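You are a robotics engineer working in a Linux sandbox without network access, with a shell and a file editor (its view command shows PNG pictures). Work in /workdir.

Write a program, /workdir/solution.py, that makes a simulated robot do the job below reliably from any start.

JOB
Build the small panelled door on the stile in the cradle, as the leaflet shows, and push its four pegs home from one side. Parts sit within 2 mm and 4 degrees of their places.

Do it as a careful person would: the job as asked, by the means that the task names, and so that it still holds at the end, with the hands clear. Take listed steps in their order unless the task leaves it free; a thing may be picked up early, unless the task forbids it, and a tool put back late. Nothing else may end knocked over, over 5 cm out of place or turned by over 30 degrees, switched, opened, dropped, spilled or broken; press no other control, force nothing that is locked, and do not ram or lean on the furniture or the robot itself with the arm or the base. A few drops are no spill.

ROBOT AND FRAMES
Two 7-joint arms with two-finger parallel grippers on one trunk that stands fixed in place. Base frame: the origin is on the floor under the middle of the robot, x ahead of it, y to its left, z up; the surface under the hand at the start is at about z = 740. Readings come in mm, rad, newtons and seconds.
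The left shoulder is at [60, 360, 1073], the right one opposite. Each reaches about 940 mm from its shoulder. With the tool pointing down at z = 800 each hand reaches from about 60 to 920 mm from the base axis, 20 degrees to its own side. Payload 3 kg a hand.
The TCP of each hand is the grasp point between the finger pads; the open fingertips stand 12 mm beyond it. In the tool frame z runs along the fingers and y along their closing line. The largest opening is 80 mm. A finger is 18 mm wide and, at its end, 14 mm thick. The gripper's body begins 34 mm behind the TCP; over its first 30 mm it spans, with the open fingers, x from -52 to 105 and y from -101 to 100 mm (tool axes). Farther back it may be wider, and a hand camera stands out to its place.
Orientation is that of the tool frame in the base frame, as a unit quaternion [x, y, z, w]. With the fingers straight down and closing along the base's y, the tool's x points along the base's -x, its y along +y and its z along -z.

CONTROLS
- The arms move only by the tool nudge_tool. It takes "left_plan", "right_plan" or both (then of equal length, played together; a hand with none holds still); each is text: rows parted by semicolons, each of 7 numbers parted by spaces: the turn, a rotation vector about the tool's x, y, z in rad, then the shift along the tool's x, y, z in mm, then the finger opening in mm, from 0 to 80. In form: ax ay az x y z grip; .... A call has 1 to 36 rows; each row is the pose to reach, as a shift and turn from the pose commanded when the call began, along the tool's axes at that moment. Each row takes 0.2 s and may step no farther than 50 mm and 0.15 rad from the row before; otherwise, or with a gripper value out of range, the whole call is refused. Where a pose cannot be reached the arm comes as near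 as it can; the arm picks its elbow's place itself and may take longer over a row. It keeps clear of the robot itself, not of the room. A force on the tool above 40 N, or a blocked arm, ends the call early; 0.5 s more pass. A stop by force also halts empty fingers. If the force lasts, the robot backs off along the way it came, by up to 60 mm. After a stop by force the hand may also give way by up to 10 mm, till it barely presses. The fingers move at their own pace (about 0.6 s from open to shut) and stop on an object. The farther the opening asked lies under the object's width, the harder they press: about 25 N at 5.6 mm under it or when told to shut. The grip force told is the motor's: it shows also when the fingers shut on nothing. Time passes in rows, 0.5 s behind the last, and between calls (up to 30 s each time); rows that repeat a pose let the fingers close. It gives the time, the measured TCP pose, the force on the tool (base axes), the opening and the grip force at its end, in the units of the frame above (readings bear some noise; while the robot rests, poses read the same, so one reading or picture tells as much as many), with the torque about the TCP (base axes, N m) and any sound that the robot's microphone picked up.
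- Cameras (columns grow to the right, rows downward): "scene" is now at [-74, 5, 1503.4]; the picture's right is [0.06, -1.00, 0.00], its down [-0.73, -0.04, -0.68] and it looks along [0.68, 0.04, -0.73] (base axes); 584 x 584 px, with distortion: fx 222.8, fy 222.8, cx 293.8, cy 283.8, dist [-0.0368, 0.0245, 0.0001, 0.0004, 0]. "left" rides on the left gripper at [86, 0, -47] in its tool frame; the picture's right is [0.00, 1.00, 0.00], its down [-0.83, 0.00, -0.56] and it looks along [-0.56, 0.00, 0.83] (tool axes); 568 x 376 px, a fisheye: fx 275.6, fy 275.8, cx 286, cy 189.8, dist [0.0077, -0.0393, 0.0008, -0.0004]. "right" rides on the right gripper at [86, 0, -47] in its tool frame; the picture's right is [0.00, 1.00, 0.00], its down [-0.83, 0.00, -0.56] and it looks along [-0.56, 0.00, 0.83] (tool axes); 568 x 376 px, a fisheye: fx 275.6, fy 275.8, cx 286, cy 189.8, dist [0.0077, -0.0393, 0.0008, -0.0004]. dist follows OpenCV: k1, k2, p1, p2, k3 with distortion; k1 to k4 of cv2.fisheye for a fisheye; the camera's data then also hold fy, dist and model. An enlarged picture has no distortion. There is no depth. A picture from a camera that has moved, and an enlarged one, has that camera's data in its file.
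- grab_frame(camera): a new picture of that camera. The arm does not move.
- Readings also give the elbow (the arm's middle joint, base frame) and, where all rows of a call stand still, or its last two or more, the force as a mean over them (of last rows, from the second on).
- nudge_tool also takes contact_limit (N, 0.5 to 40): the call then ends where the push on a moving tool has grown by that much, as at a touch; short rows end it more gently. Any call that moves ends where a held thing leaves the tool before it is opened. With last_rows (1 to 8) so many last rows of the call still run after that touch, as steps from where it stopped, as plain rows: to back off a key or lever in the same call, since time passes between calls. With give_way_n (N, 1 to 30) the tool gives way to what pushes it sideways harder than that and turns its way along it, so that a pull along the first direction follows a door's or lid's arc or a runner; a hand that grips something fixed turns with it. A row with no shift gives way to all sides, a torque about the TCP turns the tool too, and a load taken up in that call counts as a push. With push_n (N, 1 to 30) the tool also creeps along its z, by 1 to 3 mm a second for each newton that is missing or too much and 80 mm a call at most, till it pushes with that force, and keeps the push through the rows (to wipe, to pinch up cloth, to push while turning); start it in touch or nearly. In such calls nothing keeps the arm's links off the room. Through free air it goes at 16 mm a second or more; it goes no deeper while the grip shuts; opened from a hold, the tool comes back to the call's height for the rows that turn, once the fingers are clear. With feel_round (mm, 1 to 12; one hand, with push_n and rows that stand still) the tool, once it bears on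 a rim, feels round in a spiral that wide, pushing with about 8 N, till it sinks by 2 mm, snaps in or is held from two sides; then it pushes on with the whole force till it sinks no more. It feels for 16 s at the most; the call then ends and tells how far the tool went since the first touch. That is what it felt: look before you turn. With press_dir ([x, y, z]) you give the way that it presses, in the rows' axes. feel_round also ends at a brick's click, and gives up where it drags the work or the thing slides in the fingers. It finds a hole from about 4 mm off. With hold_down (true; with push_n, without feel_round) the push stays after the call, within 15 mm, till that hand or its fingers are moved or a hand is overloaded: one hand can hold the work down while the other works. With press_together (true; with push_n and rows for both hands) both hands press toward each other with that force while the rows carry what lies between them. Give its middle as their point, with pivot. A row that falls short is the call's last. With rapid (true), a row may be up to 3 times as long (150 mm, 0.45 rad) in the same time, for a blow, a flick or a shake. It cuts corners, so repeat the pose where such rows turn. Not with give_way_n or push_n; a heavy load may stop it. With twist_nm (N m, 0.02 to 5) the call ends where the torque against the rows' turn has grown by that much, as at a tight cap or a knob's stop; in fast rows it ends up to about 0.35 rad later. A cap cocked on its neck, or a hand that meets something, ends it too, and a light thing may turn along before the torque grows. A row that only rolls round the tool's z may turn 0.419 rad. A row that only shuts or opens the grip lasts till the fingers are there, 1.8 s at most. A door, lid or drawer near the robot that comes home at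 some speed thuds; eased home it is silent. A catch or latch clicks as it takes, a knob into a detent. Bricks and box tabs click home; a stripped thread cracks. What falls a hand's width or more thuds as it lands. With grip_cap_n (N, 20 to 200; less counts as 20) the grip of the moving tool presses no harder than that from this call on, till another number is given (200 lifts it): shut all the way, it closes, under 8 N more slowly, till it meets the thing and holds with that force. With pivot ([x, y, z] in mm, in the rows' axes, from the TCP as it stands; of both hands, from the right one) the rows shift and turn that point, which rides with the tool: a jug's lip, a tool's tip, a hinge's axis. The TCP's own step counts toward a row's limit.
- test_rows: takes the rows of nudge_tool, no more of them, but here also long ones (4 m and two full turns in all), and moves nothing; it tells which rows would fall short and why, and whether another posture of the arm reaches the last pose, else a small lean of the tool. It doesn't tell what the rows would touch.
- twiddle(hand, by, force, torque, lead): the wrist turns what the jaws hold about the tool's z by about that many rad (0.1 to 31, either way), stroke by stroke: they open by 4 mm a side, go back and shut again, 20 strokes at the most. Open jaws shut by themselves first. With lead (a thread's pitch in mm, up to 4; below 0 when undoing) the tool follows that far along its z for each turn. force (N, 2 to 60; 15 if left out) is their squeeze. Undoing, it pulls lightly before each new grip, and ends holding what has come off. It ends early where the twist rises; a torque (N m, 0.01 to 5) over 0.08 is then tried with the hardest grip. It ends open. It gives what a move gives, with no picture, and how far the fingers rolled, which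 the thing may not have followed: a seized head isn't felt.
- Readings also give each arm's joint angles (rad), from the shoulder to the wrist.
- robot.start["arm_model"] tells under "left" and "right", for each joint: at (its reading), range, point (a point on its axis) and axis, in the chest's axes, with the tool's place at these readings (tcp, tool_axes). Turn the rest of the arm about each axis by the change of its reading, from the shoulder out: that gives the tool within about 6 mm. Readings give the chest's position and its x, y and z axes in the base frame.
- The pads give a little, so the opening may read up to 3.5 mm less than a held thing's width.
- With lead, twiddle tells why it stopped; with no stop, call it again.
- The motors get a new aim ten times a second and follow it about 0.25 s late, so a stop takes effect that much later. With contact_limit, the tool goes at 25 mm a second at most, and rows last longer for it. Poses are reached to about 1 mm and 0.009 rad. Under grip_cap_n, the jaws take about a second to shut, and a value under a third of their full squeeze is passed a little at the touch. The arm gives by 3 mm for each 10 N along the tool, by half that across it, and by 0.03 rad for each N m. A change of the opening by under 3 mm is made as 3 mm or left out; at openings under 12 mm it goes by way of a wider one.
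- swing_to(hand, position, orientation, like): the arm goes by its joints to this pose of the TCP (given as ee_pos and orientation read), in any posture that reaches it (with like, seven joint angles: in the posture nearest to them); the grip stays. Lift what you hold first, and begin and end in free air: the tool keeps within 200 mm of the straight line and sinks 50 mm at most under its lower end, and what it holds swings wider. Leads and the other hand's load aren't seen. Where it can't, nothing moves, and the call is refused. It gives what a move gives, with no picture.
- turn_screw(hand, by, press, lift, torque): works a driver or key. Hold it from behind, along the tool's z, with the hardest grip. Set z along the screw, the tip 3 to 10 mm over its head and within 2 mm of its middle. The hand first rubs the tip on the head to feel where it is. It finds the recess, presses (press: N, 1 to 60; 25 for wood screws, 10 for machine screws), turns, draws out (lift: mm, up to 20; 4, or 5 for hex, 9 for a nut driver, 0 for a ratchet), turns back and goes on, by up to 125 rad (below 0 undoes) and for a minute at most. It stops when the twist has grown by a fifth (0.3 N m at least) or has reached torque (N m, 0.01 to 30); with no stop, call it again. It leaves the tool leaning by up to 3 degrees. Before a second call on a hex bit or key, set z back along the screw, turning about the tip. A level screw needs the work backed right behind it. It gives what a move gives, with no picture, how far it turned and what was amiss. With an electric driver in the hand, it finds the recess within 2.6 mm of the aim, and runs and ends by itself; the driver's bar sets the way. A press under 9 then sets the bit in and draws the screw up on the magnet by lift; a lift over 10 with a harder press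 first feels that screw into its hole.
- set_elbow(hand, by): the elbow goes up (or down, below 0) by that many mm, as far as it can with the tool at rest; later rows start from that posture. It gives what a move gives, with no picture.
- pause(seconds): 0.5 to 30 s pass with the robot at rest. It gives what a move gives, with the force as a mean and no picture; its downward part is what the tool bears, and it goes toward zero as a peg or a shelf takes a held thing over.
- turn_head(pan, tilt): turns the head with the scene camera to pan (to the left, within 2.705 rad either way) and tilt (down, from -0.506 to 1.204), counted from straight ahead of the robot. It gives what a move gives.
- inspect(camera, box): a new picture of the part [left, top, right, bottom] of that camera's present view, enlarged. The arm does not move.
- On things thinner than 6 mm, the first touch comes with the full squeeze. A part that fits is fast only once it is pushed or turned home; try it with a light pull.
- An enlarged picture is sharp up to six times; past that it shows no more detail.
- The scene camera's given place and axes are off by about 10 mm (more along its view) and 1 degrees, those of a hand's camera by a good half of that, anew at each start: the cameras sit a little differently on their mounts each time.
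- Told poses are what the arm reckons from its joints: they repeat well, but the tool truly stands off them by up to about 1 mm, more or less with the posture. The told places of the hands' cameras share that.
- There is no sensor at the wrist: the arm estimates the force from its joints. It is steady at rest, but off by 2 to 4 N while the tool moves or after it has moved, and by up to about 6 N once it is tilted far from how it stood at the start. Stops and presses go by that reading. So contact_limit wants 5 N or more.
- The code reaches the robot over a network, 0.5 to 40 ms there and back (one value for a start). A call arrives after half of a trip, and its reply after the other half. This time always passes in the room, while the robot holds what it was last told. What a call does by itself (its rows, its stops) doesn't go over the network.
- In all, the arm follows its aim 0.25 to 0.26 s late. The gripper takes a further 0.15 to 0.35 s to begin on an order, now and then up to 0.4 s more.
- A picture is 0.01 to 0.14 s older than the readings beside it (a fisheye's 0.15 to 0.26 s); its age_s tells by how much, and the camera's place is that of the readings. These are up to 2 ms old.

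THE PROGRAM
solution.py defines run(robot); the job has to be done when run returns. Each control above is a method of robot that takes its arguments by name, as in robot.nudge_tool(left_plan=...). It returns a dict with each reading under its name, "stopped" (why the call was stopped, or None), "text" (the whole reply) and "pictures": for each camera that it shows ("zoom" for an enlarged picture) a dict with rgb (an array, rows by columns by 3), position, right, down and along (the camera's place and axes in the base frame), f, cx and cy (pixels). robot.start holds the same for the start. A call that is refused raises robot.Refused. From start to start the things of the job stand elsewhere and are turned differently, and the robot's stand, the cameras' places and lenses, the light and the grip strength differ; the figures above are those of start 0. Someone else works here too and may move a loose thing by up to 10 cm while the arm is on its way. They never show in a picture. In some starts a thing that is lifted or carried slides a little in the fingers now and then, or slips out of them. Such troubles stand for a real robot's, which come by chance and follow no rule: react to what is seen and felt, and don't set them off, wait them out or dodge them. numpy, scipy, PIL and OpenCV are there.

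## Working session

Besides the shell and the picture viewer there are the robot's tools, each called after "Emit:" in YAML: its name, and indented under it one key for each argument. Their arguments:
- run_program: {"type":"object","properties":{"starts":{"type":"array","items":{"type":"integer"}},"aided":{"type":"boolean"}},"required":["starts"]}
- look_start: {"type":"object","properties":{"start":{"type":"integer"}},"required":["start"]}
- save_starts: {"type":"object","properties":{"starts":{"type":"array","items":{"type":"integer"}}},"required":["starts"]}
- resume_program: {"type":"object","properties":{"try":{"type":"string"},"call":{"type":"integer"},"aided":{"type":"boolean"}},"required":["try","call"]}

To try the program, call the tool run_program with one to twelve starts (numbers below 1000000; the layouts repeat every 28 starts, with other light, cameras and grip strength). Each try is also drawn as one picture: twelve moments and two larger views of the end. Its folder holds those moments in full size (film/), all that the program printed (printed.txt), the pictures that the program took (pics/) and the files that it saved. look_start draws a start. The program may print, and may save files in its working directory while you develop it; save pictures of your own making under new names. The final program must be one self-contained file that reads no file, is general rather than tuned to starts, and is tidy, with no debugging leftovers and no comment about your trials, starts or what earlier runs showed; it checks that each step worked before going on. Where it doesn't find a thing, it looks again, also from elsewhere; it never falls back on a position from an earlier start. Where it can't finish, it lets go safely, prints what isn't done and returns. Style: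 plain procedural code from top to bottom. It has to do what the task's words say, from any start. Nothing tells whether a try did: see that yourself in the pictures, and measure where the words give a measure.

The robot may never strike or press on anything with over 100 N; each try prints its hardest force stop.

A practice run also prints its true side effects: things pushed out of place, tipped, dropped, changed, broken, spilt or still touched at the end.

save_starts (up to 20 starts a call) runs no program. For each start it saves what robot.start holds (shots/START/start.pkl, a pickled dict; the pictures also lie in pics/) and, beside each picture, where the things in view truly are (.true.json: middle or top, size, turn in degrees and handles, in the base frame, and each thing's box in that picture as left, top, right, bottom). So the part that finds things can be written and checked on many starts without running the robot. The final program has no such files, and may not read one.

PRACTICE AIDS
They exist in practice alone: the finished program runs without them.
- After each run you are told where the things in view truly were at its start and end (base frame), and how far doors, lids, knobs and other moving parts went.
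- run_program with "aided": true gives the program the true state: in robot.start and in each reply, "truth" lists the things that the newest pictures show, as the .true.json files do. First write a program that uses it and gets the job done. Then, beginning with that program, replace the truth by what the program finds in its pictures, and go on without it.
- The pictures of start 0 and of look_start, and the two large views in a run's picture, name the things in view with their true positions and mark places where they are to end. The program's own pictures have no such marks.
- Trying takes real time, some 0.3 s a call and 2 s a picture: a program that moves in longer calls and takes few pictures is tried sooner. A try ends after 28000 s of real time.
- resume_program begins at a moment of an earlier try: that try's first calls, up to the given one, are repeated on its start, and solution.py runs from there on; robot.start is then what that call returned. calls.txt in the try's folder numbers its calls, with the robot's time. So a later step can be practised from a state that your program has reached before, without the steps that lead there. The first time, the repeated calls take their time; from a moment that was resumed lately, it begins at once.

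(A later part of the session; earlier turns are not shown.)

```bash
cd /workdir; cat src/10_geometry.py src/20_shapes.py src/25_door.py src/40_motion.py
```

```text
"""Builds the panelled door: middle rail, end rails, panels, top stile, pegs.

Every part is found by fitting its edges to pictures from the hand cameras. It is picked up,
passed from hand to hand where reach or grip demand it, lined up over its joint by sight, pushed
home and measured again. Lengths are in mm; poses are 4 x 4 matrices in the base frame.
"""
import itertools

import cv2
import numpy as np
from scipy.spatial.transform import Rotation

HANDS = ('left', 'right')
OTHER = {'left': 'right', 'right': 'left'}
SIDE = {'left': 1, 'right': -1}
X, Y, Z = np.eye(3)
inv = np.linalg.inv
norm = np.linalg.norm
dice = np.random.default_rng(0)

things = {}     # name -> kind, pose, and while it is carried the hand and the pose in that hand
arms = {}       # hand -> kinematics, last readings, commanded pose and opening, camera correction


class Setback(Exception):
    """A step did not work; the caller looks again and tries anew."""


# ---------------------------------------------------------------- poses

def frame(R=np.eye(3), p=(0, 0, 0)):
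    T = np.zeros(np.broadcast_shapes(np.shape(R)[:-2], np.shape(p)[:-1]) + (4, 4))
    T[..., :3, :3], T[..., :3, 3], T[..., 3, 3] = R, p, 1
    return T


def turn(axis, angle):
    K = np.cross(np.eye(3), axis)
    a = np.asarray(angle)[..., None, None]
    return np.eye(3) + np.sin(a) * K + (1 - np.cos(a)) * (K @ K)


def shift(x=0, y=0, z=0):
    return frame(p=(x, y, z))


def spin(axis, degrees):
    return frame(turn(axis, np.radians(degrees)))


def twist(v):
    """The pose of a shift v[:3] and a rotation vector v[3:]."""
    v = np.asarray(v, float)
    return frame(Rotation.from_rotvec(v[..., 3:]).as_matrix(), v[..., :3])


def untwist(T):
    return np.r_[T[:3, 3], Rotation.from_matrix(T[:3, :3]).as_rotvec()]


def apart(A, B):
    """Distance and angle in degrees between two poses."""
    d = untwist(inv(A) @ B)
    return norm(d[:3]), np.degrees(norm(d[3:]))


def flip(R):
    return np.swapaxes(R, -1, -2)


def rotate(R, v):
    return (R @ np.asarray(v)[..., None])[..., 0]


def carry(T, points):
    return np.asarray(points, float) @ flip(T[..., :3, :3]) + (T[..., None, :3, 3] if T.ndim > 2 else T[:3, 3])


def unit(v):
    return v / (norm(v, axis=-1, keepdims=True) + 1e-12)


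def grid(*axes):
    return np.array(list(itertools.product(*axes)), float)


# ---------------------------------------------------------------- shapes of the parts and the jig

def block(x, y, z, narrow=None):
    """Corners of a block; narrow = (axis, insets) draws in its second face along that axis."""
    corners = grid(x, y, z).reshape(2, 2, 2, 3)
    if narrow:
        face = np.moveaxis(corners, narrow[0], 0)[1]
        face -= np.sign(face - face.mean((0, 1))) * narrow[1]
    return corners


def ring(centre, radius, count=12):
    """A circle round the x axis, as segments."""
    a = np.arange(count + 1) * 2 * np.pi / count
    p = np.array(centre) + radius / np.cos(np.pi / count) * np.c_[0 * a, np.cos(a), np.sin(a)]
    return list(zip(p, p[1:]))


def sample_lines(lines, step):
    points, ways = [np.zeros((0, 3))], [np.zeros((0, 3))]
    for a, b in np.array(lines, float):
        n = max(1, int(norm(b - a) / step))
        points.append(a + (b - a) * (np.arange(n)[:, None] + .5) / n)
        ways.append(np.tile(unit(b - a), (n, 1)))
    return np.concatenate(points), np.concatenate(ways)


def block_edges(blocks):
    return [e for c in blocks for axis in range(3) for e in np.moveaxis(c, axis, 2).reshape(4, 2, 3)]


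def as_boxes(blocks):
    """Middles and half sizes."""
    return np.array([[c.mean((0, 1, 2)), np.ptp(c.reshape(8, 3), axis=0) / 2] for c in blocks])


def make_shape(blocks, bulk, step, lines=(), own_edges=True):
    """blocks hide what is behind them and give the edges to look for; bulk is what can collide."""
    planes = []
    for c in blocks:
        for face in itertools.chain(*(np.moveaxis(c, axis, 0) for axis in range(3))):
            n = unit(np.cross(face[1, 1] - face[0, 0], face[1, 0] - face[0, 1]))
            n *= np.sign(n @ (face.mean((0, 1)) - c.mean((0, 1, 2))))
            planes.append(np.r_[n, n @ face[0, 0]])
    planes = np.array(planes)
    points, ways = sample_lines(block_edges(blocks) if own_edges else [], step)
    u = unit(np.cross(ways, [.31, .53, .79]))
    filled = np.zeros(len(points))
    for a in np.arange(72) * np.pi / 36:
        near = points + .1 * (u * np.cos(a) + np.cross(ways, u) * np.sin(a))
        outside = (near @ planes[:, :3].T - planes[:, 3]).reshape(len(near), len(blocks), 6).max(2)
        filled += (outside.min(1) < 1e-6) / 72
    crease = (abs(filled - .5) > .025) & (filled < .97)
    more_points, more_ways = sample_lines(lines, step)
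    points = np.r_[points[crease], more_points]
    return dict(planes=planes.astype(np.float32), points=points, ways=np.r_[ways[crease], more_ways],
                normals=np.zeros_like(points), boxes=as_boxes(bulk), skin=sample_lines(block_edges(bulk), 6)[0],
                corners=np.reshape(bulk, (-1, 3)), radius=norm(blocks, axis=-1).max())


def rail_shape(core, drilled=False):
    """x through the faces, z along the rail. core is the span of y that the grooves leave."""
    blocks = [block((-3.5, 3.5), core, (-52, 52))]
    holes = []
    for k in (-1, 1):
        blocks += [block((3.5 * k, 11 * k), (-20, 20), (-52, 52)), block((-3.9, 3.9), (-13, 13), (52 * k, 77.8 * k)),
                   block((-3.9, 3.9), (-13, 13), (77.8 * k, 81 * k), (2, (2.1, 2.1, 0)))]
        if drilled:
            holes += ring((-3.9, 0, 67 * k), 4.35) + ring((3.9, 0, 67 * k), 4.35)
    bulk = [block((-11, 11), (-20, 20), (-52, 52)), block((-4, 4), (-13, 13), (-81, 81))]
    return make_shape(blocks, bulk, 2.2, holes)


def stile_shape():
    """x through the faces, y along the stile, groove and mortises towards +z."""
    cuts = (-150, -139.4, -112.8, -13.3, 13.3, 112.8, 139.4, 150)
    blocks = [block((-11, 11), y, (-20, 20)) for y in (cuts[:2], cuts[-2:])]
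    for i in range(1, 6):
        half, floor = (4.25, -10) if i % 2 else (3.45, 13)
        blocks += [block(x, cuts[i:i + 2], (-20, 20)) for x in ((-11, -half), (half, 11))]
        blocks.append(block((-half, half), cuts[i:i + 2], (-20, floor)))
    holes = [line for centre in grid((-11, 11), (-126.1, 126.1), [5.1]) for line in ring(centre, 4.35)]
    return make_shape(blocks, [block((-11, 11), (-150, 150), (-20, 20))], 3, holes)


def panel_shape():
    blocks = [block((-3, 3), (-48.9, 48.9), (-55.4, 55.4))]
    for k in (-1, 1):
        blocks += [block((3 * k, 7 * k), (-39.7, 39.7), (-49.2, 49.2), (0, (0, 11.2, 11.2))),
                   block((-3, 3), (-48.9, 48.9), (55.4 * k, 58.5 * k), (2, (1.8, 1.8, 0)))]
    bulk = [block((-3, 3), (-49, 49), (-58, 58)), block((-7, 7), (-30, 30), (-40, 40))]
    return make_shape(blocks, bulk, 3)


def peg_shape():
    """x towards the tip, from the shoulder under the head. Its sides show as outlines only."""
    blocks = [carry(spin(X, a), block(x, (-.9 * r, .9 * r), (-.37 * r, .37 * r)))
              for x, r in (((-13.4, 0), 6.5), ((0, 19.5), 3.9)) for a in (0, 45, 90, 135)]
    rims = ring((-14, 0, 0), 5.6, 20) + ring((0, 0, 0), 6.5, 20) + ring((21, 0, 0), 2.6, 12)
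    bulk = [block((-14, 21), (-3.5, 3.5), (-3.5, 3.5)), block((-14, 0), (-5.5, 5.5), (-5.5, 5.5))]
    shape = make_shape(blocks, bulk, 3, rims, own_edges=False)
    side, ways = sample_lines([((-13, 6.5, 0), (0, 6.5, 0)), ((0, 3.9, 0), (18, 3.9, 0))], 1)
    for T in spin(X, np.arange(0, 360, 12)):
        for key, rows in (('points', carry(T, side)), ('ways', ways), ('normals', np.tile(T[:3, 1], (len(side), 1)))):
            shape[key] = np.r_[shape[key], rows]
    return shape


def jig_shape():
    """The board with cradle, socket block, peg block and panel racks; z = 0 on the bench."""
    bulk = [block((-170, 170), (-430, 430), (0, 12)), block((-69.8, -44), (-375, -215), (12, 64))]
    for k in (-1, 1):
        bulk += [block((11.4 * k, 27 * k), (-95, 95), (12, 63)), block((-14, 14), (150.6 * k, 164 * k), (12, 52))]
        bulk += [block((x - 14, x + 14), (41 * k - 290, 58 * k - 290), (12, 52)) for x in (30, 105)]
    sockets = [block(x, (200, 400), (12, 44)) for x in ((-78, -64.5), (-55.5, -42))]
    sockets += [block((-64.5, -55.5), y, (12, 44)) for y in ((200, 216.3), (243.7, 286.3), (313.7, 356.3), (383.7, 400))]
    room = [block((-78, -42), (200, 400), (12, 44)), block((-12, 12), (-150, 150), (12, 36)),
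            block((-600, 500), (-900, 900), (-80, 0)), block((-200, 400), (-1200, -640), (0, 330)),
            block((-150, 400), (620, 1000), (0, 130))]
    room += [block((195 + .6 * z, 500), (0, 460), (z, z + 45)) for z in range(0, 270, 45)]
    return make_shape(bulk + sockets, bulk + room, 5)


SHAPES = {'rail': rail_shape((-20, 20)), 'middle rail': rail_shape((-13, 13)), 'end rail': rail_shape((-20, 13), True),
          'stile': stile_shape(), 'panel': panel_shape(), 'peg': peg_shape(), 'jig': jig_shape()}
HALF_TURNS = [np.eye(4), spin(Y, 180), spin(Z, 180), spin(X, 180)]
SYMMETRIES = {'middle rail': HALF_TURNS, 'end rail': HALF_TURNS[:2], 'stile': HALF_TURNS[::2],
              'panel': HALF_TURNS, 'peg': list(spin(X, np.arange(0, 360, 15)))}


def tool_of(hand):
    """Where the tool truly stands: the pose told, put right by what its camera last saw."""
    return arms[hand]['pose'] @ arms[hand]['error']


def pose_of(name):
    thing = things[name]
    return tool_of(thing['hand']) @ thing['grip'] if thing.get('hand') else thing['pose']


def set_pose(name, T):
    thing = things[name]
    thing.update(dict(grip=inv(tool_of(thing['hand'])) @ T) if thing.get('hand') else dict(pose=T))


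def shape_of(name):
    return SHAPES[things[name]['kind']]


def held_by(hand):
    return [name for name, thing in things.items() if thing.get('hand') == hand]


def carried():
    """The part that is between the jaws of a hand, if there is one."""
    return next((name for name, thing in things.items() if thing.get('hand') and not thing.get('rides')), None)


def let_go(name, lost=False):
    things[name].update(pose=pose_of(name), hand=None, rides=False, lost=lost)


def standing():
    """The things that are in no hand, and whose place is known."""
    return [name for name, thing in things.items() if not thing.get('hand') and not thing.get('lost')]


def loose(kind=None):
    """The parts that are still to be fitted."""
    return [name for name, thing in things.items()
            if name not in ('jig', 'stile') and not thing.get('joint') and kind in (None, thing['kind'])]


def fitted():
    """The name of the part in each joint that is filled."""
    return {thing['joint']: name for name, thing in things.items() if thing.get('joint')}


# ---------------------------------------------------------------- the door

UPSIDE_DOWN = spin(Y, 180)
# joint -> kind of part, the stile it is measured from, its seat there, the way in and how deep it goes
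JOINTS = {'middle rail': ('middle rail', 'stile', shift(z=72), -Z, 29),
          'left end rail': ('end rail', 'stile', shift(0, 126.1, 72) @ spin(Z, 180), -Z, 29),
          'right end rail': ('end rail', 'stile', shift(0, -126.1, 72), -Z, 29),
          'left panel': ('panel', 'stile', shift(0, 63, 71.5), -Z, 140),
          'right panel': ('panel', 'stile', shift(0, -63, 71.5), -Z, 140),
          'top stile': ('stile', 'stile', shift(z=144) @ UPSIDE_DOWN, -Z, 29),
          'lower left peg': ('peg', 'stile', shift(-11, 126.1, 5.1), X, 21),
          'lower right peg': ('peg', 'stile', shift(-11, -126.1, 5.1), X, 21),
          'upper left peg': ('peg', 'top stile', UPSIDE_DOWN @ shift(-11, 126.1, -5.1), X, 21),
          'upper right peg': ('peg', 'top stile', UPSIDE_DOWN @ shift(-11, -126.1, -5.1), X, 21)}


def seat_of(joint):
    return pose_of(JOINTS[joint][1]) @ JOINTS[joint][2]


def way_into(joint):
    return pose_of('stile')[:3, :3] @ JOINTS[joint][3]


def goal_for(joint, short=0):
    """Where a part has to go, or a little short of it. Panels and the top stile follow the lean of the rails."""
    kind, depth, way, T = JOINTS[joint][0], JOINTS[joint][4], way_into(joint), seat_of(joint)
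    if kind in ('panel', 'stile'):
        leans = [carry(pose_of(name), 75 * Z) - carry(seat_of(rail), 75 * Z) for rail, name in fitted().items()
                 if 'rail' in rail and (kind == 'stile' or apart(seat_of(rail), T)[0] < 100)]
        T = frame(p=np.mean(leans, 0) * [1, 1, 0]) @ T
    return dict(joint=joint, pose=frame(p=-way * short) @ T, way=way, depth=depth - short, short=short, cost=short / 12 + .5 * (short > 0))


def entered(goal, missing):
    """Whether a part that is so far from its goal must be in the joint. The door's top leans away from a peg that misses."""
    return goal['depth'] - missing > (14 if 'upper' in goal['joint'] else 5)


def misfit(name, joint):
    """How far a part still has to go into its joint, how far it is off sideways, and by how many degrees."""
    T, seat, way = pose_of(name), seat_of(joint), way_into(joint)
    offset = seat[:3, 3] - T[:3, 3]
    if things[name]['kind'] == 'peg':
        return offset @ way, norm(np.cross(offset, way)), np.degrees(np.arccos(min(1, T[:3, 0] @ way)))
    return offset @ way, norm(np.cross(offset, way)), apart(T, seat)[1]


# ---------------------------------------------------------------- moving

def glide(robot, hand, target, step=30, **limits):
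    """Moves the tool in a straight line; tells whether it went all the way."""
    arm = arms[hand]
    way = untwist(inv(arm['aim']) @ target)
    count = int(min(36, max(1, np.ceil(norm(way[:3]) / step), np.ceil(norm(way[3:]) / .1))))
    rows = ';'.join(' '.join('%.5f' % v for v in (*way[3:] * k, *way[:3] * k, arm['opening']))
                    for k in np.arange(1, count + 1) / count)
    reply = note(robot.nudge_tool(**{hand + '_plan': rows}, **limits))
    stopped, arm['hindered'] = reply['stopped'], 'meet the other arm' in reply['text']
    if stopped and "row's line" in stopped:
        gone = (inv(arm['aim']) @ arm['pose'])[:3, 3] @ unit(way[:3]) / max(norm(way[:3]), .1)
        arm['aim'] = arm['aim'] @ twist(way * gone)
    elif stopped or apart(arm['pose'], target)[0] > 4 + norm(arm['force']):
        arm['aim'] = arm['pose']
    else:
        arm['aim'] = target
    return arm['aim'] is target


def push(robot, hand, way, distance, force):
    """Moves slowly along the way until the force is met; tells whether it went the whole distance."""
    legs = int(np.ceil(distance / 50))
    return all(glide(robot, hand, frame(p=way * distance / legs) @ arms[hand]['aim'], 1.5, contact_limit=force)
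               for _ in range(legs))


def set_jaws(robot, hand, opening):
    """Opens or shuts the jaws and waits till they stand still."""
    arm = arms[hand]
    arm['opening'] = min(opening, 80)
    for _ in range(4):
        before = arm['gap']
        note(robot.nudge_tool(**{hand + '_plan': ';'.join(['0 0 0 0 0 0 %.1f' % arm['opening']] * 3)}))
        if min(abs(arm['gap'] - before), abs(arm['gap'] - arm['opening'])) < 1:
            break


def drop_risk(hand, q):
    """Grows as the hand's load is carried high, or where it would fall behind the door or off the bench."""
    x, y, z = np.moveaxis((forward(hand, q)[0] @ things[held_by(hand)[0]]['grip'])[..., :3, 3], -1, 0)
    outside = np.maximum(abs(x - pose_of('jig')[0, 3] + 240) - 130, abs(y) - 450)
    return (z - BENCH) / 100 + np.maximum(0, outside + (z - BENCH) / 3) / 25


def waypoints(hand, start, goal):
    """Postures to try on the way: drawn back from either end, with a load also low over the open bench, and some at random."""
    vias, limits = [], arms[hand]['range']
    for q in (start, goal):
        for back, up in ((60, 0), (0, 60), (0, 140), (120, 60), (180, 150)):
            vias += nearest_posture(hand, shift(-back / 2, 0, up) @ forward(hand, q)[0] @ shift(z=-back / 2), q)
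    for name in held_by(hand)[:1]:
        first, last = (forward(hand, np.array([start, goal]))[0] @ things[name]['grip'])[:, :3, 3]
        for share, x, z in grid(np.linspace(0, 1, 5), (-110, -220), (110, 170, 250)):
            q, spot = start + share * (goal - start), (pose_of('jig')[0, 3] + x, (first + share * (last - first))[1], BENCH + z)
            load = forward(hand, q)[0] @ things[name]['grip']
            vias += nearest_posture(hand, frame(load[:3, :3], spot) @ inv(things[name]['grip']), q)
    mixed = start + (goal - start) * dice.uniform(0, 1, (240, 1)) + dice.normal(0, 1, (240, 7)) * dice.uniform(.1, .6, (240, 1))
    mixed = np.clip(mixed, limits[:, 0] + .25, limits[:, 1] - .25)
    return vias, mixed[(mixed[:, 3] > .9) & (mixed[:, 3] < 2.6) & (forward(hand, mixed)[0][:, 0, 3] > 330)]


def route(hand, goal):
    """Postures through which the joints can go straight to the goal without touching anything."""
    start, boxes = arms[hand]['joints'], obstacles(held_by(hand) + held_by(OTHER[hand]))
    other = arm_balls(OTHER[hand], load=True)

    def room(q):
        spheres = arm_balls(hand, q, load=True)
        return np.minimum(box_gap(spheres, boxes), ball_gap(spheres[:, ::2], other[::2]) - 10)

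    ends = np.array([start, goal])
    at_ends = room(ends)

    def free(a, b):
        q = np.linspace(a, b, int(abs(b - a).max() / .05) + 3)
        needed = np.minimum(30, at_ends - 2 + 60 * abs(q[:, None] - ends).max(2)).min(1)
        return all((room(q[k::4]) > needed[k::4]).all() for k in (2, 0, 1, 3) if len(q) > k)

    if not held_by(hand) and free(start, goal):
        return [goal]
    vias, mixed = waypoints(hand, start, goal)
    nodes = np.array([start, goal] + [q for q in vias if free(q, q)] + list(mixed[room(mixed) > 40][:60]))
    length, tested = norm(nodes[:, None] - nodes, axis=2) + .3, set()
    if held_by(hand):
        length *= 1 + drop_risk(hand, np.linspace(nodes[:, None], nodes, 9)[1::2]).mean(0)
    for _ in range(250):
        cost, before = length[0].copy(), np.zeros(len(nodes), int)
        for _ in range(4):
            through = cost[:, None] + length
            before = np.where(through.min(0) < cost, through.argmin(0), before)
            cost = np.minimum(cost, through.min(0))
        if not np.isfinite(cost[1]):
            break
        path = [1]
        while path[0]:
            path.insert(0, before[path[0]])
        legs = [leg for leg in zip(path, path[1:]) if leg not in tested]
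        for i, j in legs:
            if not free(nodes[i], nodes[j]):
                length[i, j] = length[j, i] = np.inf
                break
            tested.add((i, j))
        else:
            return list(nodes[path[1:]])
    raise Setback('no free way for the %s arm' % hand)


def swing(robot, hand, q, halvings=2):
    """One swing to the given joint angles; where that is refused, two of half the length."""
    arm, T = arms[hand], forward(hand, q)[0]
    try:
        reply = note(robot.swing_to(hand=hand, position=T[:3, 3].tolist(), like=q.tolist(),
                                    orientation=Rotation.from_matrix(T[:3, :3]).as_quat().tolist()))
    except robot.Refused as refusal:
        if not halvings:
            raise Setback('the %s arm would not swing: %s' % (hand, refusal))
        swing(robot, hand, (arm['joints'] + q) / 2, halvings - 1)
        return swing(robot, hand, q, halvings - 1)
    if reply['stopped'] or apart(arm['pose'], T)[0] > 5:
        arm['aim'] = arm['pose']
        raise Setback('the %s arm stopped on its way: %s' % (hand, reply['stopped']))
    arm['aim'] = T


def travel(robot, hand, goal):
    """Takes the arm through free air to the given joint angles, in short swings."""
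    arm, stride = arms[hand], .55 if held_by(hand) else .8
    arm['error'] = np.eye(4)
    for via in route(hand, goal):
        count = int(np.ceil(max(abs((via - arm['joints']) * [1, 1, 1, 1, 1, 1, .4]).max() / stride, .01)))
        for q in np.linspace(arm['joints'], via, count + 1)[1:]:
            swing(robot, hand, q)


def resting_posture(hand):
    """The arm on its own side, above and before the jig."""
    if 'rest' not in arms[hand]:
        options = postures(hand, shift(470, 380 * SIDE[hand], 1090) @ DOWN)
        arms[hand]['rest'] = options[strain(hand, options).argmin()]
    return arms[hand]['rest']


def resting_arm(hand):
    return arm_balls(hand, resting_posture(hand))


def rest(robot, hand):
    if abs(arms[hand]['joints'] - resting_posture(hand)).max() > .15:
        travel(robot, hand, resting_posture(hand))
```

```bash
cd /workdir; cat src/55_finding.py src/65_looking.py
```

```text
# ---------------------------------------------------------------- finding the jig and loose parts

BENCH = 740
FOUND = (.58, .52)  # how well a part must suit the pictures to count as found, in a first and a second search
SEEN = .38          # and to count as seen where it was expected
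FAINT = {'panel': .87}      # a panel's bevels give weaker edges than the other parts have
ON_THE_JIG = {'stile': ('stile', shift(z=56)), 'top stile': ('stile', shift(-118, 10, 32) @ UPSIDE_DOWN),
              'near panel': ('panel', shift(30, -290, 71.5)), 'far panel': ('panel', shift(105, -290, 71.5)),
              **{'peg %d' % (k + 1): ('peg', shift(-70.5, -235 - 40 * k, 52) @ spin(Y, -3)) for k in range(4)}}


def tints(view, points, screens):
    """How green and how warm the view shows each point, and whether it shows it past the robot and the screens."""
    C, picture = camera_of(view), view['pictures'][0]
    uv, on = pixels(picture, carry(inv(C), points))
    on[on] = in_sight(points[on], C[:3, 3], view['robot'], {name: pose_of(name) for name in screens})
    r, g, b = picture['tone'][tuple(np.int32(uv * on[:, None] + .5).T[::-1])].T
    return on * (g - r) / (g + r), on * (r - b) / (r + b), on


def find_board(views):
    """The rough pose of the green board, or None."""
    xs, ys = np.arange(300, 1300, 4.), np.arange(-1000, 1000, 4.)
    points = grid(xs, ys, [BENCH + 12])
    green, _, shown = np.swapaxes([tints(view, points, ()) for view in views], 0, 1)
    green = np.float32(np.clip(green, -.04, .04).sum(0) / np.maximum(shown.sum(0), 1)).reshape(len(xs), len(ys))
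    around = grid(np.arange(-320, 321, 4.), np.arange(-500, 501, 4.), [0])
    best, board = .015, None
    for R in turn(Z, np.radians(np.arange(-20, 21))):
        outside = (abs(around @ R)[:, :2] - (170, 430)).max(1).reshape(161, 251)
        rim = np.float32(-np.sign(outside) * (abs(outside) < 24))
        scores = cv2.matchTemplate(green, rim * 2 / abs(rim).sum(), cv2.TM_CCORR)
        if scores.max() > best:
            i, j = np.unravel_index(scores.argmax(), scores.shape)
            best, board = scores.max(), frame(R, (xs[i] + 320, ys[j] + 500, BENCH))
    return board


def place_view(view, mm, degrees):
    """Sets the view's slack so that it suits the things, from far off."""
    C = camera_of(view)
    about = C @ shift(z=min(500, (C[2, 3] - BENCH - 20) / max(-C[2, 2], .3)))
    step = best_twist(gather([view], standing(), 2.5 * mm, [about]), spread_of(mm, degrees))
    view['slack'] = untwist(twist(view['slack']) @ inv(C) @ about @ inv(twist(step)) @ inv(about) @ C)


def calibrate(views):
    """Finds how the cameras sit on their mounts and where the jig stands; tells whether all views agree."""
    for mm in (14, 5, 9, 3):
        for view in views:
            view['slack'] = np.zeros(6)
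            place_view(view, mm, 1)
            place_view(view, mm / 3, .7)
            adjust([view], width=1.5, slack=(30, 3))
        scores = np.array([support([view], 'jig').mean() for view in views])
        good = [view for view, score in zip(views, scores) if score > .72 * scores.max()]
        for width in (1.5, 1.5, 1):
            adjust(good, [list(things)], width=width, spread=((15, 15, .5), (.03, .03, 2)), slack=(.5, .13), lenses=(6, .6))
        if mm < 10 and min(support([view], 'jig').mean() for view in views) > .5:
            return True
    return False


def learn_board_colour(views):
    """Notes for each camera how warm a colour must be to count as wood."""
    points = carry(pose_of('jig'), grid(range(-160, 161, 20), range(-420, 421, 20), [12.5]))
    for hand in HANDS:
        _, warm, shown = np.swapaxes([tints(view, points, standing()) for view in views if view['hand'] == hand], 0, 1)
        arms[hand]['wood'] = np.median(warm[shown > 0]) + .055


def wooden(views, shape, poses):
    """From 0 to 1 for each pose: how surely the pictures show wood where the shape's body would be."""
    middle, half = shape['boxes'][0]
    points = carry(poses, middle + half * grid(*[(-.7, 0, .7)] * 3)).reshape(-1, 3)
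    _, warm, shown = np.swapaxes([tints(view, points, standing()) for view in views], 0, 1)
    wood = warm > [[arms[view['hand']]['wood']] for view in views]
    wood, shown = (marks.reshape(len(views), len(poses), -1).mean((0, 2)) for marks in (wood, shown))
    return np.minimum(1, 1.25 * wood / (shown + .08))


def edge_map(picture):
    """Edge strength by direction, in 12 steps of the half circle, spread over a few pixels."""
    if 'edges' not in picture:
        gx, gy = (cv2.Sobel(picture['tone'], -1, *order) / 4 for order in ((1, 0), (0, 1)))
        a, b = (cv2.GaussianBlur(m.sum(2), (0, 0), .8) for m in (gx * gx - gy * gy, 2 * gx * gy))
        slope, angle = np.hypot(a, b) ** .5, np.arctan2(b, a) / 2
        rows, columns = np.float32(np.indices(slope.shape))
        beside = [cv2.remap(slope, columns + k * np.cos(angle), rows + k * np.sin(angle), cv2.INTER_LINEAR) for k in (-1, 1)]
        ridge = (slope >= np.maximum(*beside)) * slope ** 2 / (slope ** 2 + (1.5 * picture['grain']) ** 2)
        layers = [ridge * np.clip(1.7 - 1.2 * abs((angle * 12 / np.pi - k + 6) % 12 - 6), 0, 1) for k in range(12)]
        picture['edges'] = np.uint8([np.minimum(255, 960 * cv2.GaussianBlur(np.float32(m), (0, 0), 1.5)) for m in layers])
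    return picture['edges']


def edge_votes(view, points, ways):
    """How strong an edge the view's first picture has at each point along its way, and whether it shows the point."""
    picture, to_camera = view['pictures'][0], np.float32(inv(camera_of(view)))
    Q = np.float32(points) @ to_camera[:3, :3].T + to_camera[:3, 3]
    D = np.float32(ways) @ to_camera[:3, :3].T
    uv, on = pixels(picture, Q)
    uv = np.int32(uv + .5) * on[..., None]
    angle = np.arctan2(Q[..., 2] * D[..., 0] - Q[..., 0] * D[..., 2], Q[..., 1] * D[..., 2] - Q[..., 2] * D[..., 1])
    return edge_map(picture)[np.int32(np.rint(angle * 12 / np.pi)) % 12, uv[..., 1], uv[..., 0]] * on / np.float32(255), on


def straight_edges(views, centre, radius, shortest):
    """Pairs of points: straight edges above the bench that several views agree on, best first."""
    heights = BENCH + grid(*[np.r_[0:100:2., 100:180:3.]] * 2)
    rise, low = np.ptp(heights, axis=1), heights.max(1) < BENCH + 100
    found = []
    for view in views:
        C, picture = camera_of(view), view['pictures'][0]
        grey = np.uint8(cv2.normalize(picture['tone'][..., 0], None, 0, 255, cv2.NORM_MINMAX))
        lines = cv2.createLineSegmentDetector(cv2.LSD_REFINE_STD, .8, .6, 1.2).detect(grey)[0]
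        for line in () if lines is None else lines.reshape(-1, 2, 2):
            rays = np.c_[(line - picture['centre']) / picture['f'], [1, 1]] @ C[:3, :3].T
            ends = C[:3, 3] + rays * ((heights - C[2, 3]) / np.minimum(rays[:, 2], -.01))[..., None]
            length = norm(ends[:, 1] - ends[:, 0], axis=1)
            ends = ends[(length > shortest) & (length < 10 * shortest) & (low | (length < 1.6 * rise))
                        & (norm(ends.mean(1)[:, :2] - centre[:2], axis=1) < radius)]
            if len(ends):
                ways = ends[:, 1:] - ends[:, :1]
                points = ends[:, :1] + ways * np.linspace(0, 1, 9)[:, None]
                votes = np.mean([edge_votes(other, points, ways)[0].mean(1) for other in views if other is not view], 0)
                a, b = ends[votes.argmax()]
                found.append((votes.max() * min(norm(b - a), 80) ** .5 * min(a[2] + b[2] - 2 * BENCH, 28), np.array([a, b])))
    return [ends for _, ends in sorted(found, key=lambda f: -f[0])]


def likeness(views, shape, poses, count):
    """A quick measure of how well the shape at each pose suits the pictures."""
    some = np.random.default_rng(0).permutation(len(shape['points']))[:count]
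    points, ways = carry(poses, shape['points'][some]), shape['ways'][some] @ flip(poses[:, :3, :3])
    total, number = 0, 0
    for view in views:
        eye = rotate(flip(poses[:, :3, :3]), camera_of(view)[:3, 3] - poses[:, :3, 3])
        shown = FACING[id(shape)][:, some][(eye @ AROUND.T).argmax(1)]
        total = total + (edge_votes(view, points, ways)[0] * shown).sum(1)
        number = number + shown.sum(1)
    return total / np.maximum(number, 1) - (carry(poses, shape['corners'])[..., 2].min(1) < BENCH - 4)


AROUND = unit(np.random.default_rng(0).normal(size=(160, 3)))
FACING = {id(shape): np.array([facing(shape, 400 * way) for way in AROUND]) for kind, shape in SHAPES.items() if kind != 'jig'}


def poses_along(ends, shape):
    """Poses of a shape that lay one of the long edges of its main block on the given edge."""
    half, way = shape['boxes'][0, 1], unit(ends[1] - ends[0])
    side = unit(np.cross((.01, .02, 1), way))
    axes = np.roll(np.eye(3), half.argmax() + 1, axis=1)
    play = max(0, half.max() - norm(ends[1] - ends[0]) / 2) + 3
    rolls = frame(np.c_[side, np.cross(way, side), way], ends.mean(0)) @ spin(Z, np.arange(0, 360, 12))
    corners = frame(p=grid([(axes @ half)[0]], (axes @ half)[1] * np.array([-1, 1]), np.arange(-play, play + 1, 3.5)))
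    return (rolls[:, None] @ corners @ frame(axes)).reshape(-1, 4, 4)


def depth_inside(points, boxes):
    return -box_gap(np.concatenate([points, 0 * points[..., :1]], -1), boxes)


def clashes(shape, poses, boxes):
    """Whether more than a corner of the shape would lie inside the boxes."""
    return (depth_inside(carry(poses, .8 * shape['skin'][::3])[..., None, :], boxes) > 1).mean(-1) > .13


def same_place(A, B, mm):
    return min(norm(carry(A @ S, 20 * np.eye(3)) - carry(B, 20 * np.eye(3)), axis=1).max() for S in HALF_TURNS) < mm


def over_board(points):
    return (abs(carry(inv(pose_of('jig')), points)[..., :2]) < (170, 430)).all(-1)


def guess_peg(views, centre, radius):
    """Rough poses of a peg that lies on the board or the bench: at the spots that are redder than what is round them."""
    span = np.arange(-radius, radius, 3.)
    points = grid(span + centre[0], span + centre[1], [BENCH + 6.5])
    points[:, 2] += 12 * over_board(points)
    green, _, shown = np.swapaxes([tints(view, points, standing()) for view in views], 0, 1)
    red = np.where(shown.sum(0) > 1, (1 - shown - green).min(0), -.04).reshape(len(span), -1)
    spots = cv2.blur(cv2.morphologyEx(np.float32(red), cv2.MORPH_TOPHAT, np.ones((7, 7))), (3, 3))
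    poses = (frame(p=points[np.argsort(-spots.ravel())[:60]])[:, None] @ spin(Z, np.arange(0, 360, 12))).reshape(-1, 4, 4)
    return list(poses[np.argsort(-likeness(views, SHAPES['peg'], poses, 1000))[:100]])


def guess_poses(views, shape, centre, radius):
    """Rough poses at which a part of this shape may lie, best first."""
    if shape is SHAPES['peg']:
        return guess_peg(views, centre, radius)
    boxes, tried, found = obstacles(), [], []
    for ends in straight_edges(views, centre, radius, .4 * shape['boxes'][0, 1].max()):
        known = depth_inside(ends[:, None], boxes).min() > -2.5
        if known or len(tried) > 60 or any(norm(np.cross(ends - a, unit(b - a)), axis=1).max() < 1.5 for a, b in tried):
            continue
        tried.append(ends)
        poses = poses_along(ends, shape)
        poses = poses[np.argsort(-likeness(views, shape, poses, 90))[:30]]
        scores = likeness(views, shape, poses, 500) * wooden(views, shape, poses) - clashes(shape, poses, boxes)
        found.append((scores.max(), poses[scores.argmax()]))
    return [T for score, T in sorted(found, key=lambda f: -f[0]) if score > .15]


def pick_out(views, name, kind, guesses, needed):
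    """Fits a part from the first few guesses that are free of known things and keeps the best; tells how well it suits."""
    shape, boxes, tried, found = SHAPES[kind], obstacles(), [], [(0, None)]
    for T in guesses:
        if len(tried) > (5 if max(f[0] for f in found) > needed else 20):
            break
        if not clashes(shape, T, boxes) and not any(same_place(T, t, 5) for t in tried):
            tried.append(T)
            step = climb(lambda tries, _: likeness(views, shape, T @ twist(tries), 300), spread_of(2.5, 4), 6, 120)
            things[name] = dict(kind=kind, pose=T @ twist(step))
            search(views, [name], 3, 4)
            search(views, [name], 1.5, 2)
            adjust(views, [[name]], [], slack=None)
            votes, thing = support(views, name), things.pop(name)
            likely = wooden(views, shape, thing['pose'][None])[0] * (not clashes(shape, thing['pose'], boxes))
            found.append((likely * votes.sum() / (len(votes) + 100) / FAINT.get(kind, 1), thing))
    score, thing = max(found, key=lambda f: f[0])
    if score > needed:
        things[name] = thing
    return score


def rail_evidence(views, name):
    """Votes for a middle rail, for an end rail, and for an end rail with its groove the other way."""
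    thing, votes = things[name], []
    for kind, S in (('middle rail', np.eye(4)), ('end rail', np.eye(4)), ('end rail', spin(Z, 180))):
        key = 'grip' if thing.get('hand') else 'pose'
        things[name] = {**thing, 'kind': kind, key: thing[key] @ S}
        votes.append((support(views, name) - .45).sum())
    things[name] = thing
    return np.array(votes)


# ---------------------------------------------------------------- looking

def look(robot, hand, *subjects):
    """A wide picture from where the hand stands, or one round the first set of points, and one round each further set."""
    note(robot.pause(seconds=.5))
    shots = []
    for points in subjects:
        low, high = np.array([98, 0]), np.array([474, 376])
        if points is not None:
            Q = carry(inv(arms[hand]['pose'] @ CAMERA @ arms[hand]['lens']), points)
            uv = np.clip((286, 190) + 276 * unit(Q[:, :2]) * np.arctan2(norm(Q[:, :2], axis=1), Q[:, 2])[:, None], low, high)
            half = np.clip(np.ptp(uv, axis=0).max() / 2 + 8, 48, 150)
            middle = np.clip((uv.min(0) + uv.max(0)) / 2, low + half, high - half)
            low, high = middle - half, middle + half
        shots.append(robot.inspect(camera=hand, box=[int(v) for v in (*low, *high)])['pictures']['zoom'])
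    return make_view(hand, shots)


def corners_of(name):
    return carry(pose_of(name), shape_of(name)['corners'])


def patch(centre, radius):
    return centre + grid((-radius, radius), (-radius, radius), [0])


def survey(robot, hand, centre, radius, sides):
    """Views of a round area from several sides, each an azimuth and an elevation."""
    views = []
    rest(robot, OTHER[hand])
    for azimuth, elevation in sides:
        posture = viewpoint(hand, patch(centre, radius / 2), azimuth, elevation, 190 + radius)
        if posture is not None:
            travel(robot, hand, posture)
            views.append(look(robot, hand, patch(centre, radius), *(patch(p, radius * .4) for p in patch(centre, radius * .4))))
    return views


def find_jig(robot):
    """Finds the jig with the parts that stand on it, and calibrates the cameras. Returns the left hand's views."""
    for hand in HANDS:
        rest(robot, hand)
    for pan in (0, 20, -20):
        views = []
        for hand in HANDS:
            if pan:
                glide(robot, hand, forward(hand, resting_posture(hand))[0] @ spin(Z, pan) @ spin(Y, 15))
            views.append(look(robot, hand, None))
        board = find_board(views)
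        if board is not None:
            things['jig'] = dict(kind='jig', pose=board)
            things.update({name: dict(kind=kind, pose=board @ T) for name, (kind, T) in ON_THE_JIG.items()})
            views = survey(robot, 'right', carry(board, (-20, -230, 40)), 150, ((0, 35), (-55, 55), (70, 55), (0, 80)))
            left = survey(robot, 'left', carry(board, (-10, 330, 20)), 210, ((0, 68), (60, 55), (-45, 50), (-95, 60)))
            if calibrate(views + left):
                learn_board_colour(views + left)
                return left
    raise Setback('the jig was not found')


def weigh_rails(views, names):
    """Adds what the views tell of holes and grooves, then makes one rail the middle one and turns the grooves right."""
    rails = [name for name in things if 'rail' in name]
    for name in names:
        things[name]['votes'] = things[name].get('votes', 0) + rail_evidence(views, name)
    middle = max(rails, key=lambda name: things[name]['votes'][0] - things[name]['votes'][1:].max())
    for name in rails:
        thing = things[name]
        if not thing.get('joint'):
            thing['kind'] = 'middle rail' if name == middle else 'end rail'
            if thing['kind'] == 'end rail' and thing['votes'][2] > thing['votes'][1]:
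                set_pose(name, pose_of(name) @ spin(Z, 180))
                thing['votes'] = thing['votes'][[0, 2, 1]]


def find_parts(robot, kinds, centre, views=()):
    """Looks for loose parts, given as name -> kind: near the centre first, then over the whole bench."""
    areas = [centre] + list(carry(pose_of('jig'), grid((-60, -260), (330, 0, -330), [20])))
    for needed, area in itertools.product(FOUND, sorted(areas, key=lambda p: norm(p - centre))):
        if not views:
            views = survey(robot, 'left' if area[1] > 0 else 'right', area, 210, ((0, 68), (60, 55), (-60, 55), (0, 45)))
            settle(views)
        guesses = {}
        for name, kind in kinds.items():
            if name not in things:
                guesses[kind] = guesses.get(kind) or guess_poses(views, SHAPES[kind], area, 330)
                if pick_out(views, name, kind, guesses[kind], needed) > needed and 'rail' in name:
                    things[name]['votes'] = rail_evidence(views, name)
        if all(name in things for name in kinds):
            adjust(views, [[name] for name in kinds])
            return weigh_rails(views, [])
        views = ()
    raise Setback('not found: ' + ', '.join(name for name in kinds if name not in things))


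def view_suits(view):
    votes = np.concatenate([support([view], name) for name in standing()])
    return votes.sum() / (len(votes) + 150)


def settle(views):
    """Places each view by the things it shows, follows the jig, which stands loose, and measures how the door's parts lean."""
    door = ['stile'] + list(fitted().values())
    set_pose('stile', pose_of('jig') @ ON_THE_JIG['stile'][1])
    for joint in [joint for joint in JOINTS if joint in fitted()]:
        set_pose(fitted()[joint], frame(p=-way_into(joint) * things[fitted()[joint]]['proud']) @ seat_of(joint))
    for view in views:
        found = []
        for mm in (0, 2.5, 7):
            if max(found, default=[0])[0] < (.62 if mm < 5 else .42):
                view['slack'] = np.zeros(6)
                if mm:
                    place_view(view, mm, .25)
                adjust([view], width=1.2, slack=(1.2 + mm / 2, .22))
                found.append((view_suits(view) - max(mm / 80, norm(view['slack'][:3]) / 40 - .03), list(view['slack'])))
        view['slack'] = np.array(max(found)[1])
    riders = [name for name in standing() if over_board(pose_of(name)[:3, 3])]
    pushed = np.mean([norm(view['slack'][:3]) for view in views]) > 1.6 and max(map(view_suits, views)) > .52
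    adjust(views, [riders], spread=((5, 5, .1), (.005, .005, .7)) if pushed else ((.6, .6, .1), (.005, .005, .06)))
    adjust(views, [[name] for name in door], width=.7, spread=(.3, .3))
    for view in views:
        mount = CAMERA @ arms[view['hand']]['lens']
        arms[view['hand']]['error'] = mount @ twist(view['slack']) @ inv(mount)


def slides(name):
    """Poses to which a held part may have slid between the pads, or a riding one turned, as changes in its own frame."""
    if things[name].get('rides'):
        hinge = inv(pose_of(name)) @ hinge_of(things[name]['rides'])
        steps = grid([0], [0], np.arange(-8, 9, 2), np.arange(-60, 61), (-3, 0, 3))
        return hinge @ frame(p=steps[:, :3]) @ spin(X, steps[:, 3]) @ spin(Z, steps[:, 4]) @ inv(hinge)
    pads = inv(things[name]['grip']) @ shift(z=3)
    reach = min(1, shape_of(name)['radius'] / 60)
    steps = grid(np.arange(-15, 16, 1.5) * reach, [0], np.arange(-9, 22, 1.5) * reach, np.arange(-30, 31, 1.5))
    return pads @ frame(turn(Y, np.radians(steps[:, 3])), steps[:, :3]) @ inv(pads)


def skids(name, stroke):
    """Poses to which a part that lies may have been pushed by a stroke, as changes in its own frame."""
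    steps, T = grid(np.linspace(0, 1, int(norm(stroke) / 2)), np.arange(-20, 21, 2), np.arange(-24, 25, 2)), pose_of(name)
    end = laid_flat(name, frame(p=stroke) @ T)
    middles = end[:3, 3] - steps[:, :1] * stroke + steps[:, 1:2] * unit(np.cross(Z, stroke))
    return inv(T) @ frame(turn(Z, np.radians(steps[:, 2])) @ end[:3, :3], middles)


def refit(views, name, changes=None, mm=2, degrees=2):
    """Measures a part anew where it is thought to be, or after the likeliest of the changes; tells how well it then suits."""
    settle(views)
    shape, starts, found = shape_of(name), [pose_of(name)], []
    if changes is not None:
        others = pose_of(name) @ changes
        others = others[np.argsort(-likeness(views, shape, others, 100))[:200]]
        for T in others[np.argsort(-likeness(views, shape, others, 600))[:40]]:
            if len(starts) < 4 and min(largest_gap(name, T, start) for start in starts) > 3:
                starts.append(T)
    for T in starts:
        set_pose(name, T)
        search(views, [name], mm, degrees)
        for width in (1, .6):
            adjust(views, [[name]], [], width, (mm * .7, degrees * .7), slack=None)
        found.append((suits(views, name) - (.05 if found else 0), pose_of(name)))
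    score, T = max(found, key=lambda f: f[0])
    set_pose(name, T if score > SEEN else starts[0])
    return score


def largest_gap(name, A, B):
    """How far the farthest corner of a part moves from one pose to the other."""
    return norm(carry(A, shape_of(name)['corners']) - carry(B, shape_of(name)['corners']), axis=1).max()


def as_told(hand, T):
    """The pose that the arm must be told for its tool to stand at T."""
    return T @ inv(arms[hand]['error'])
```

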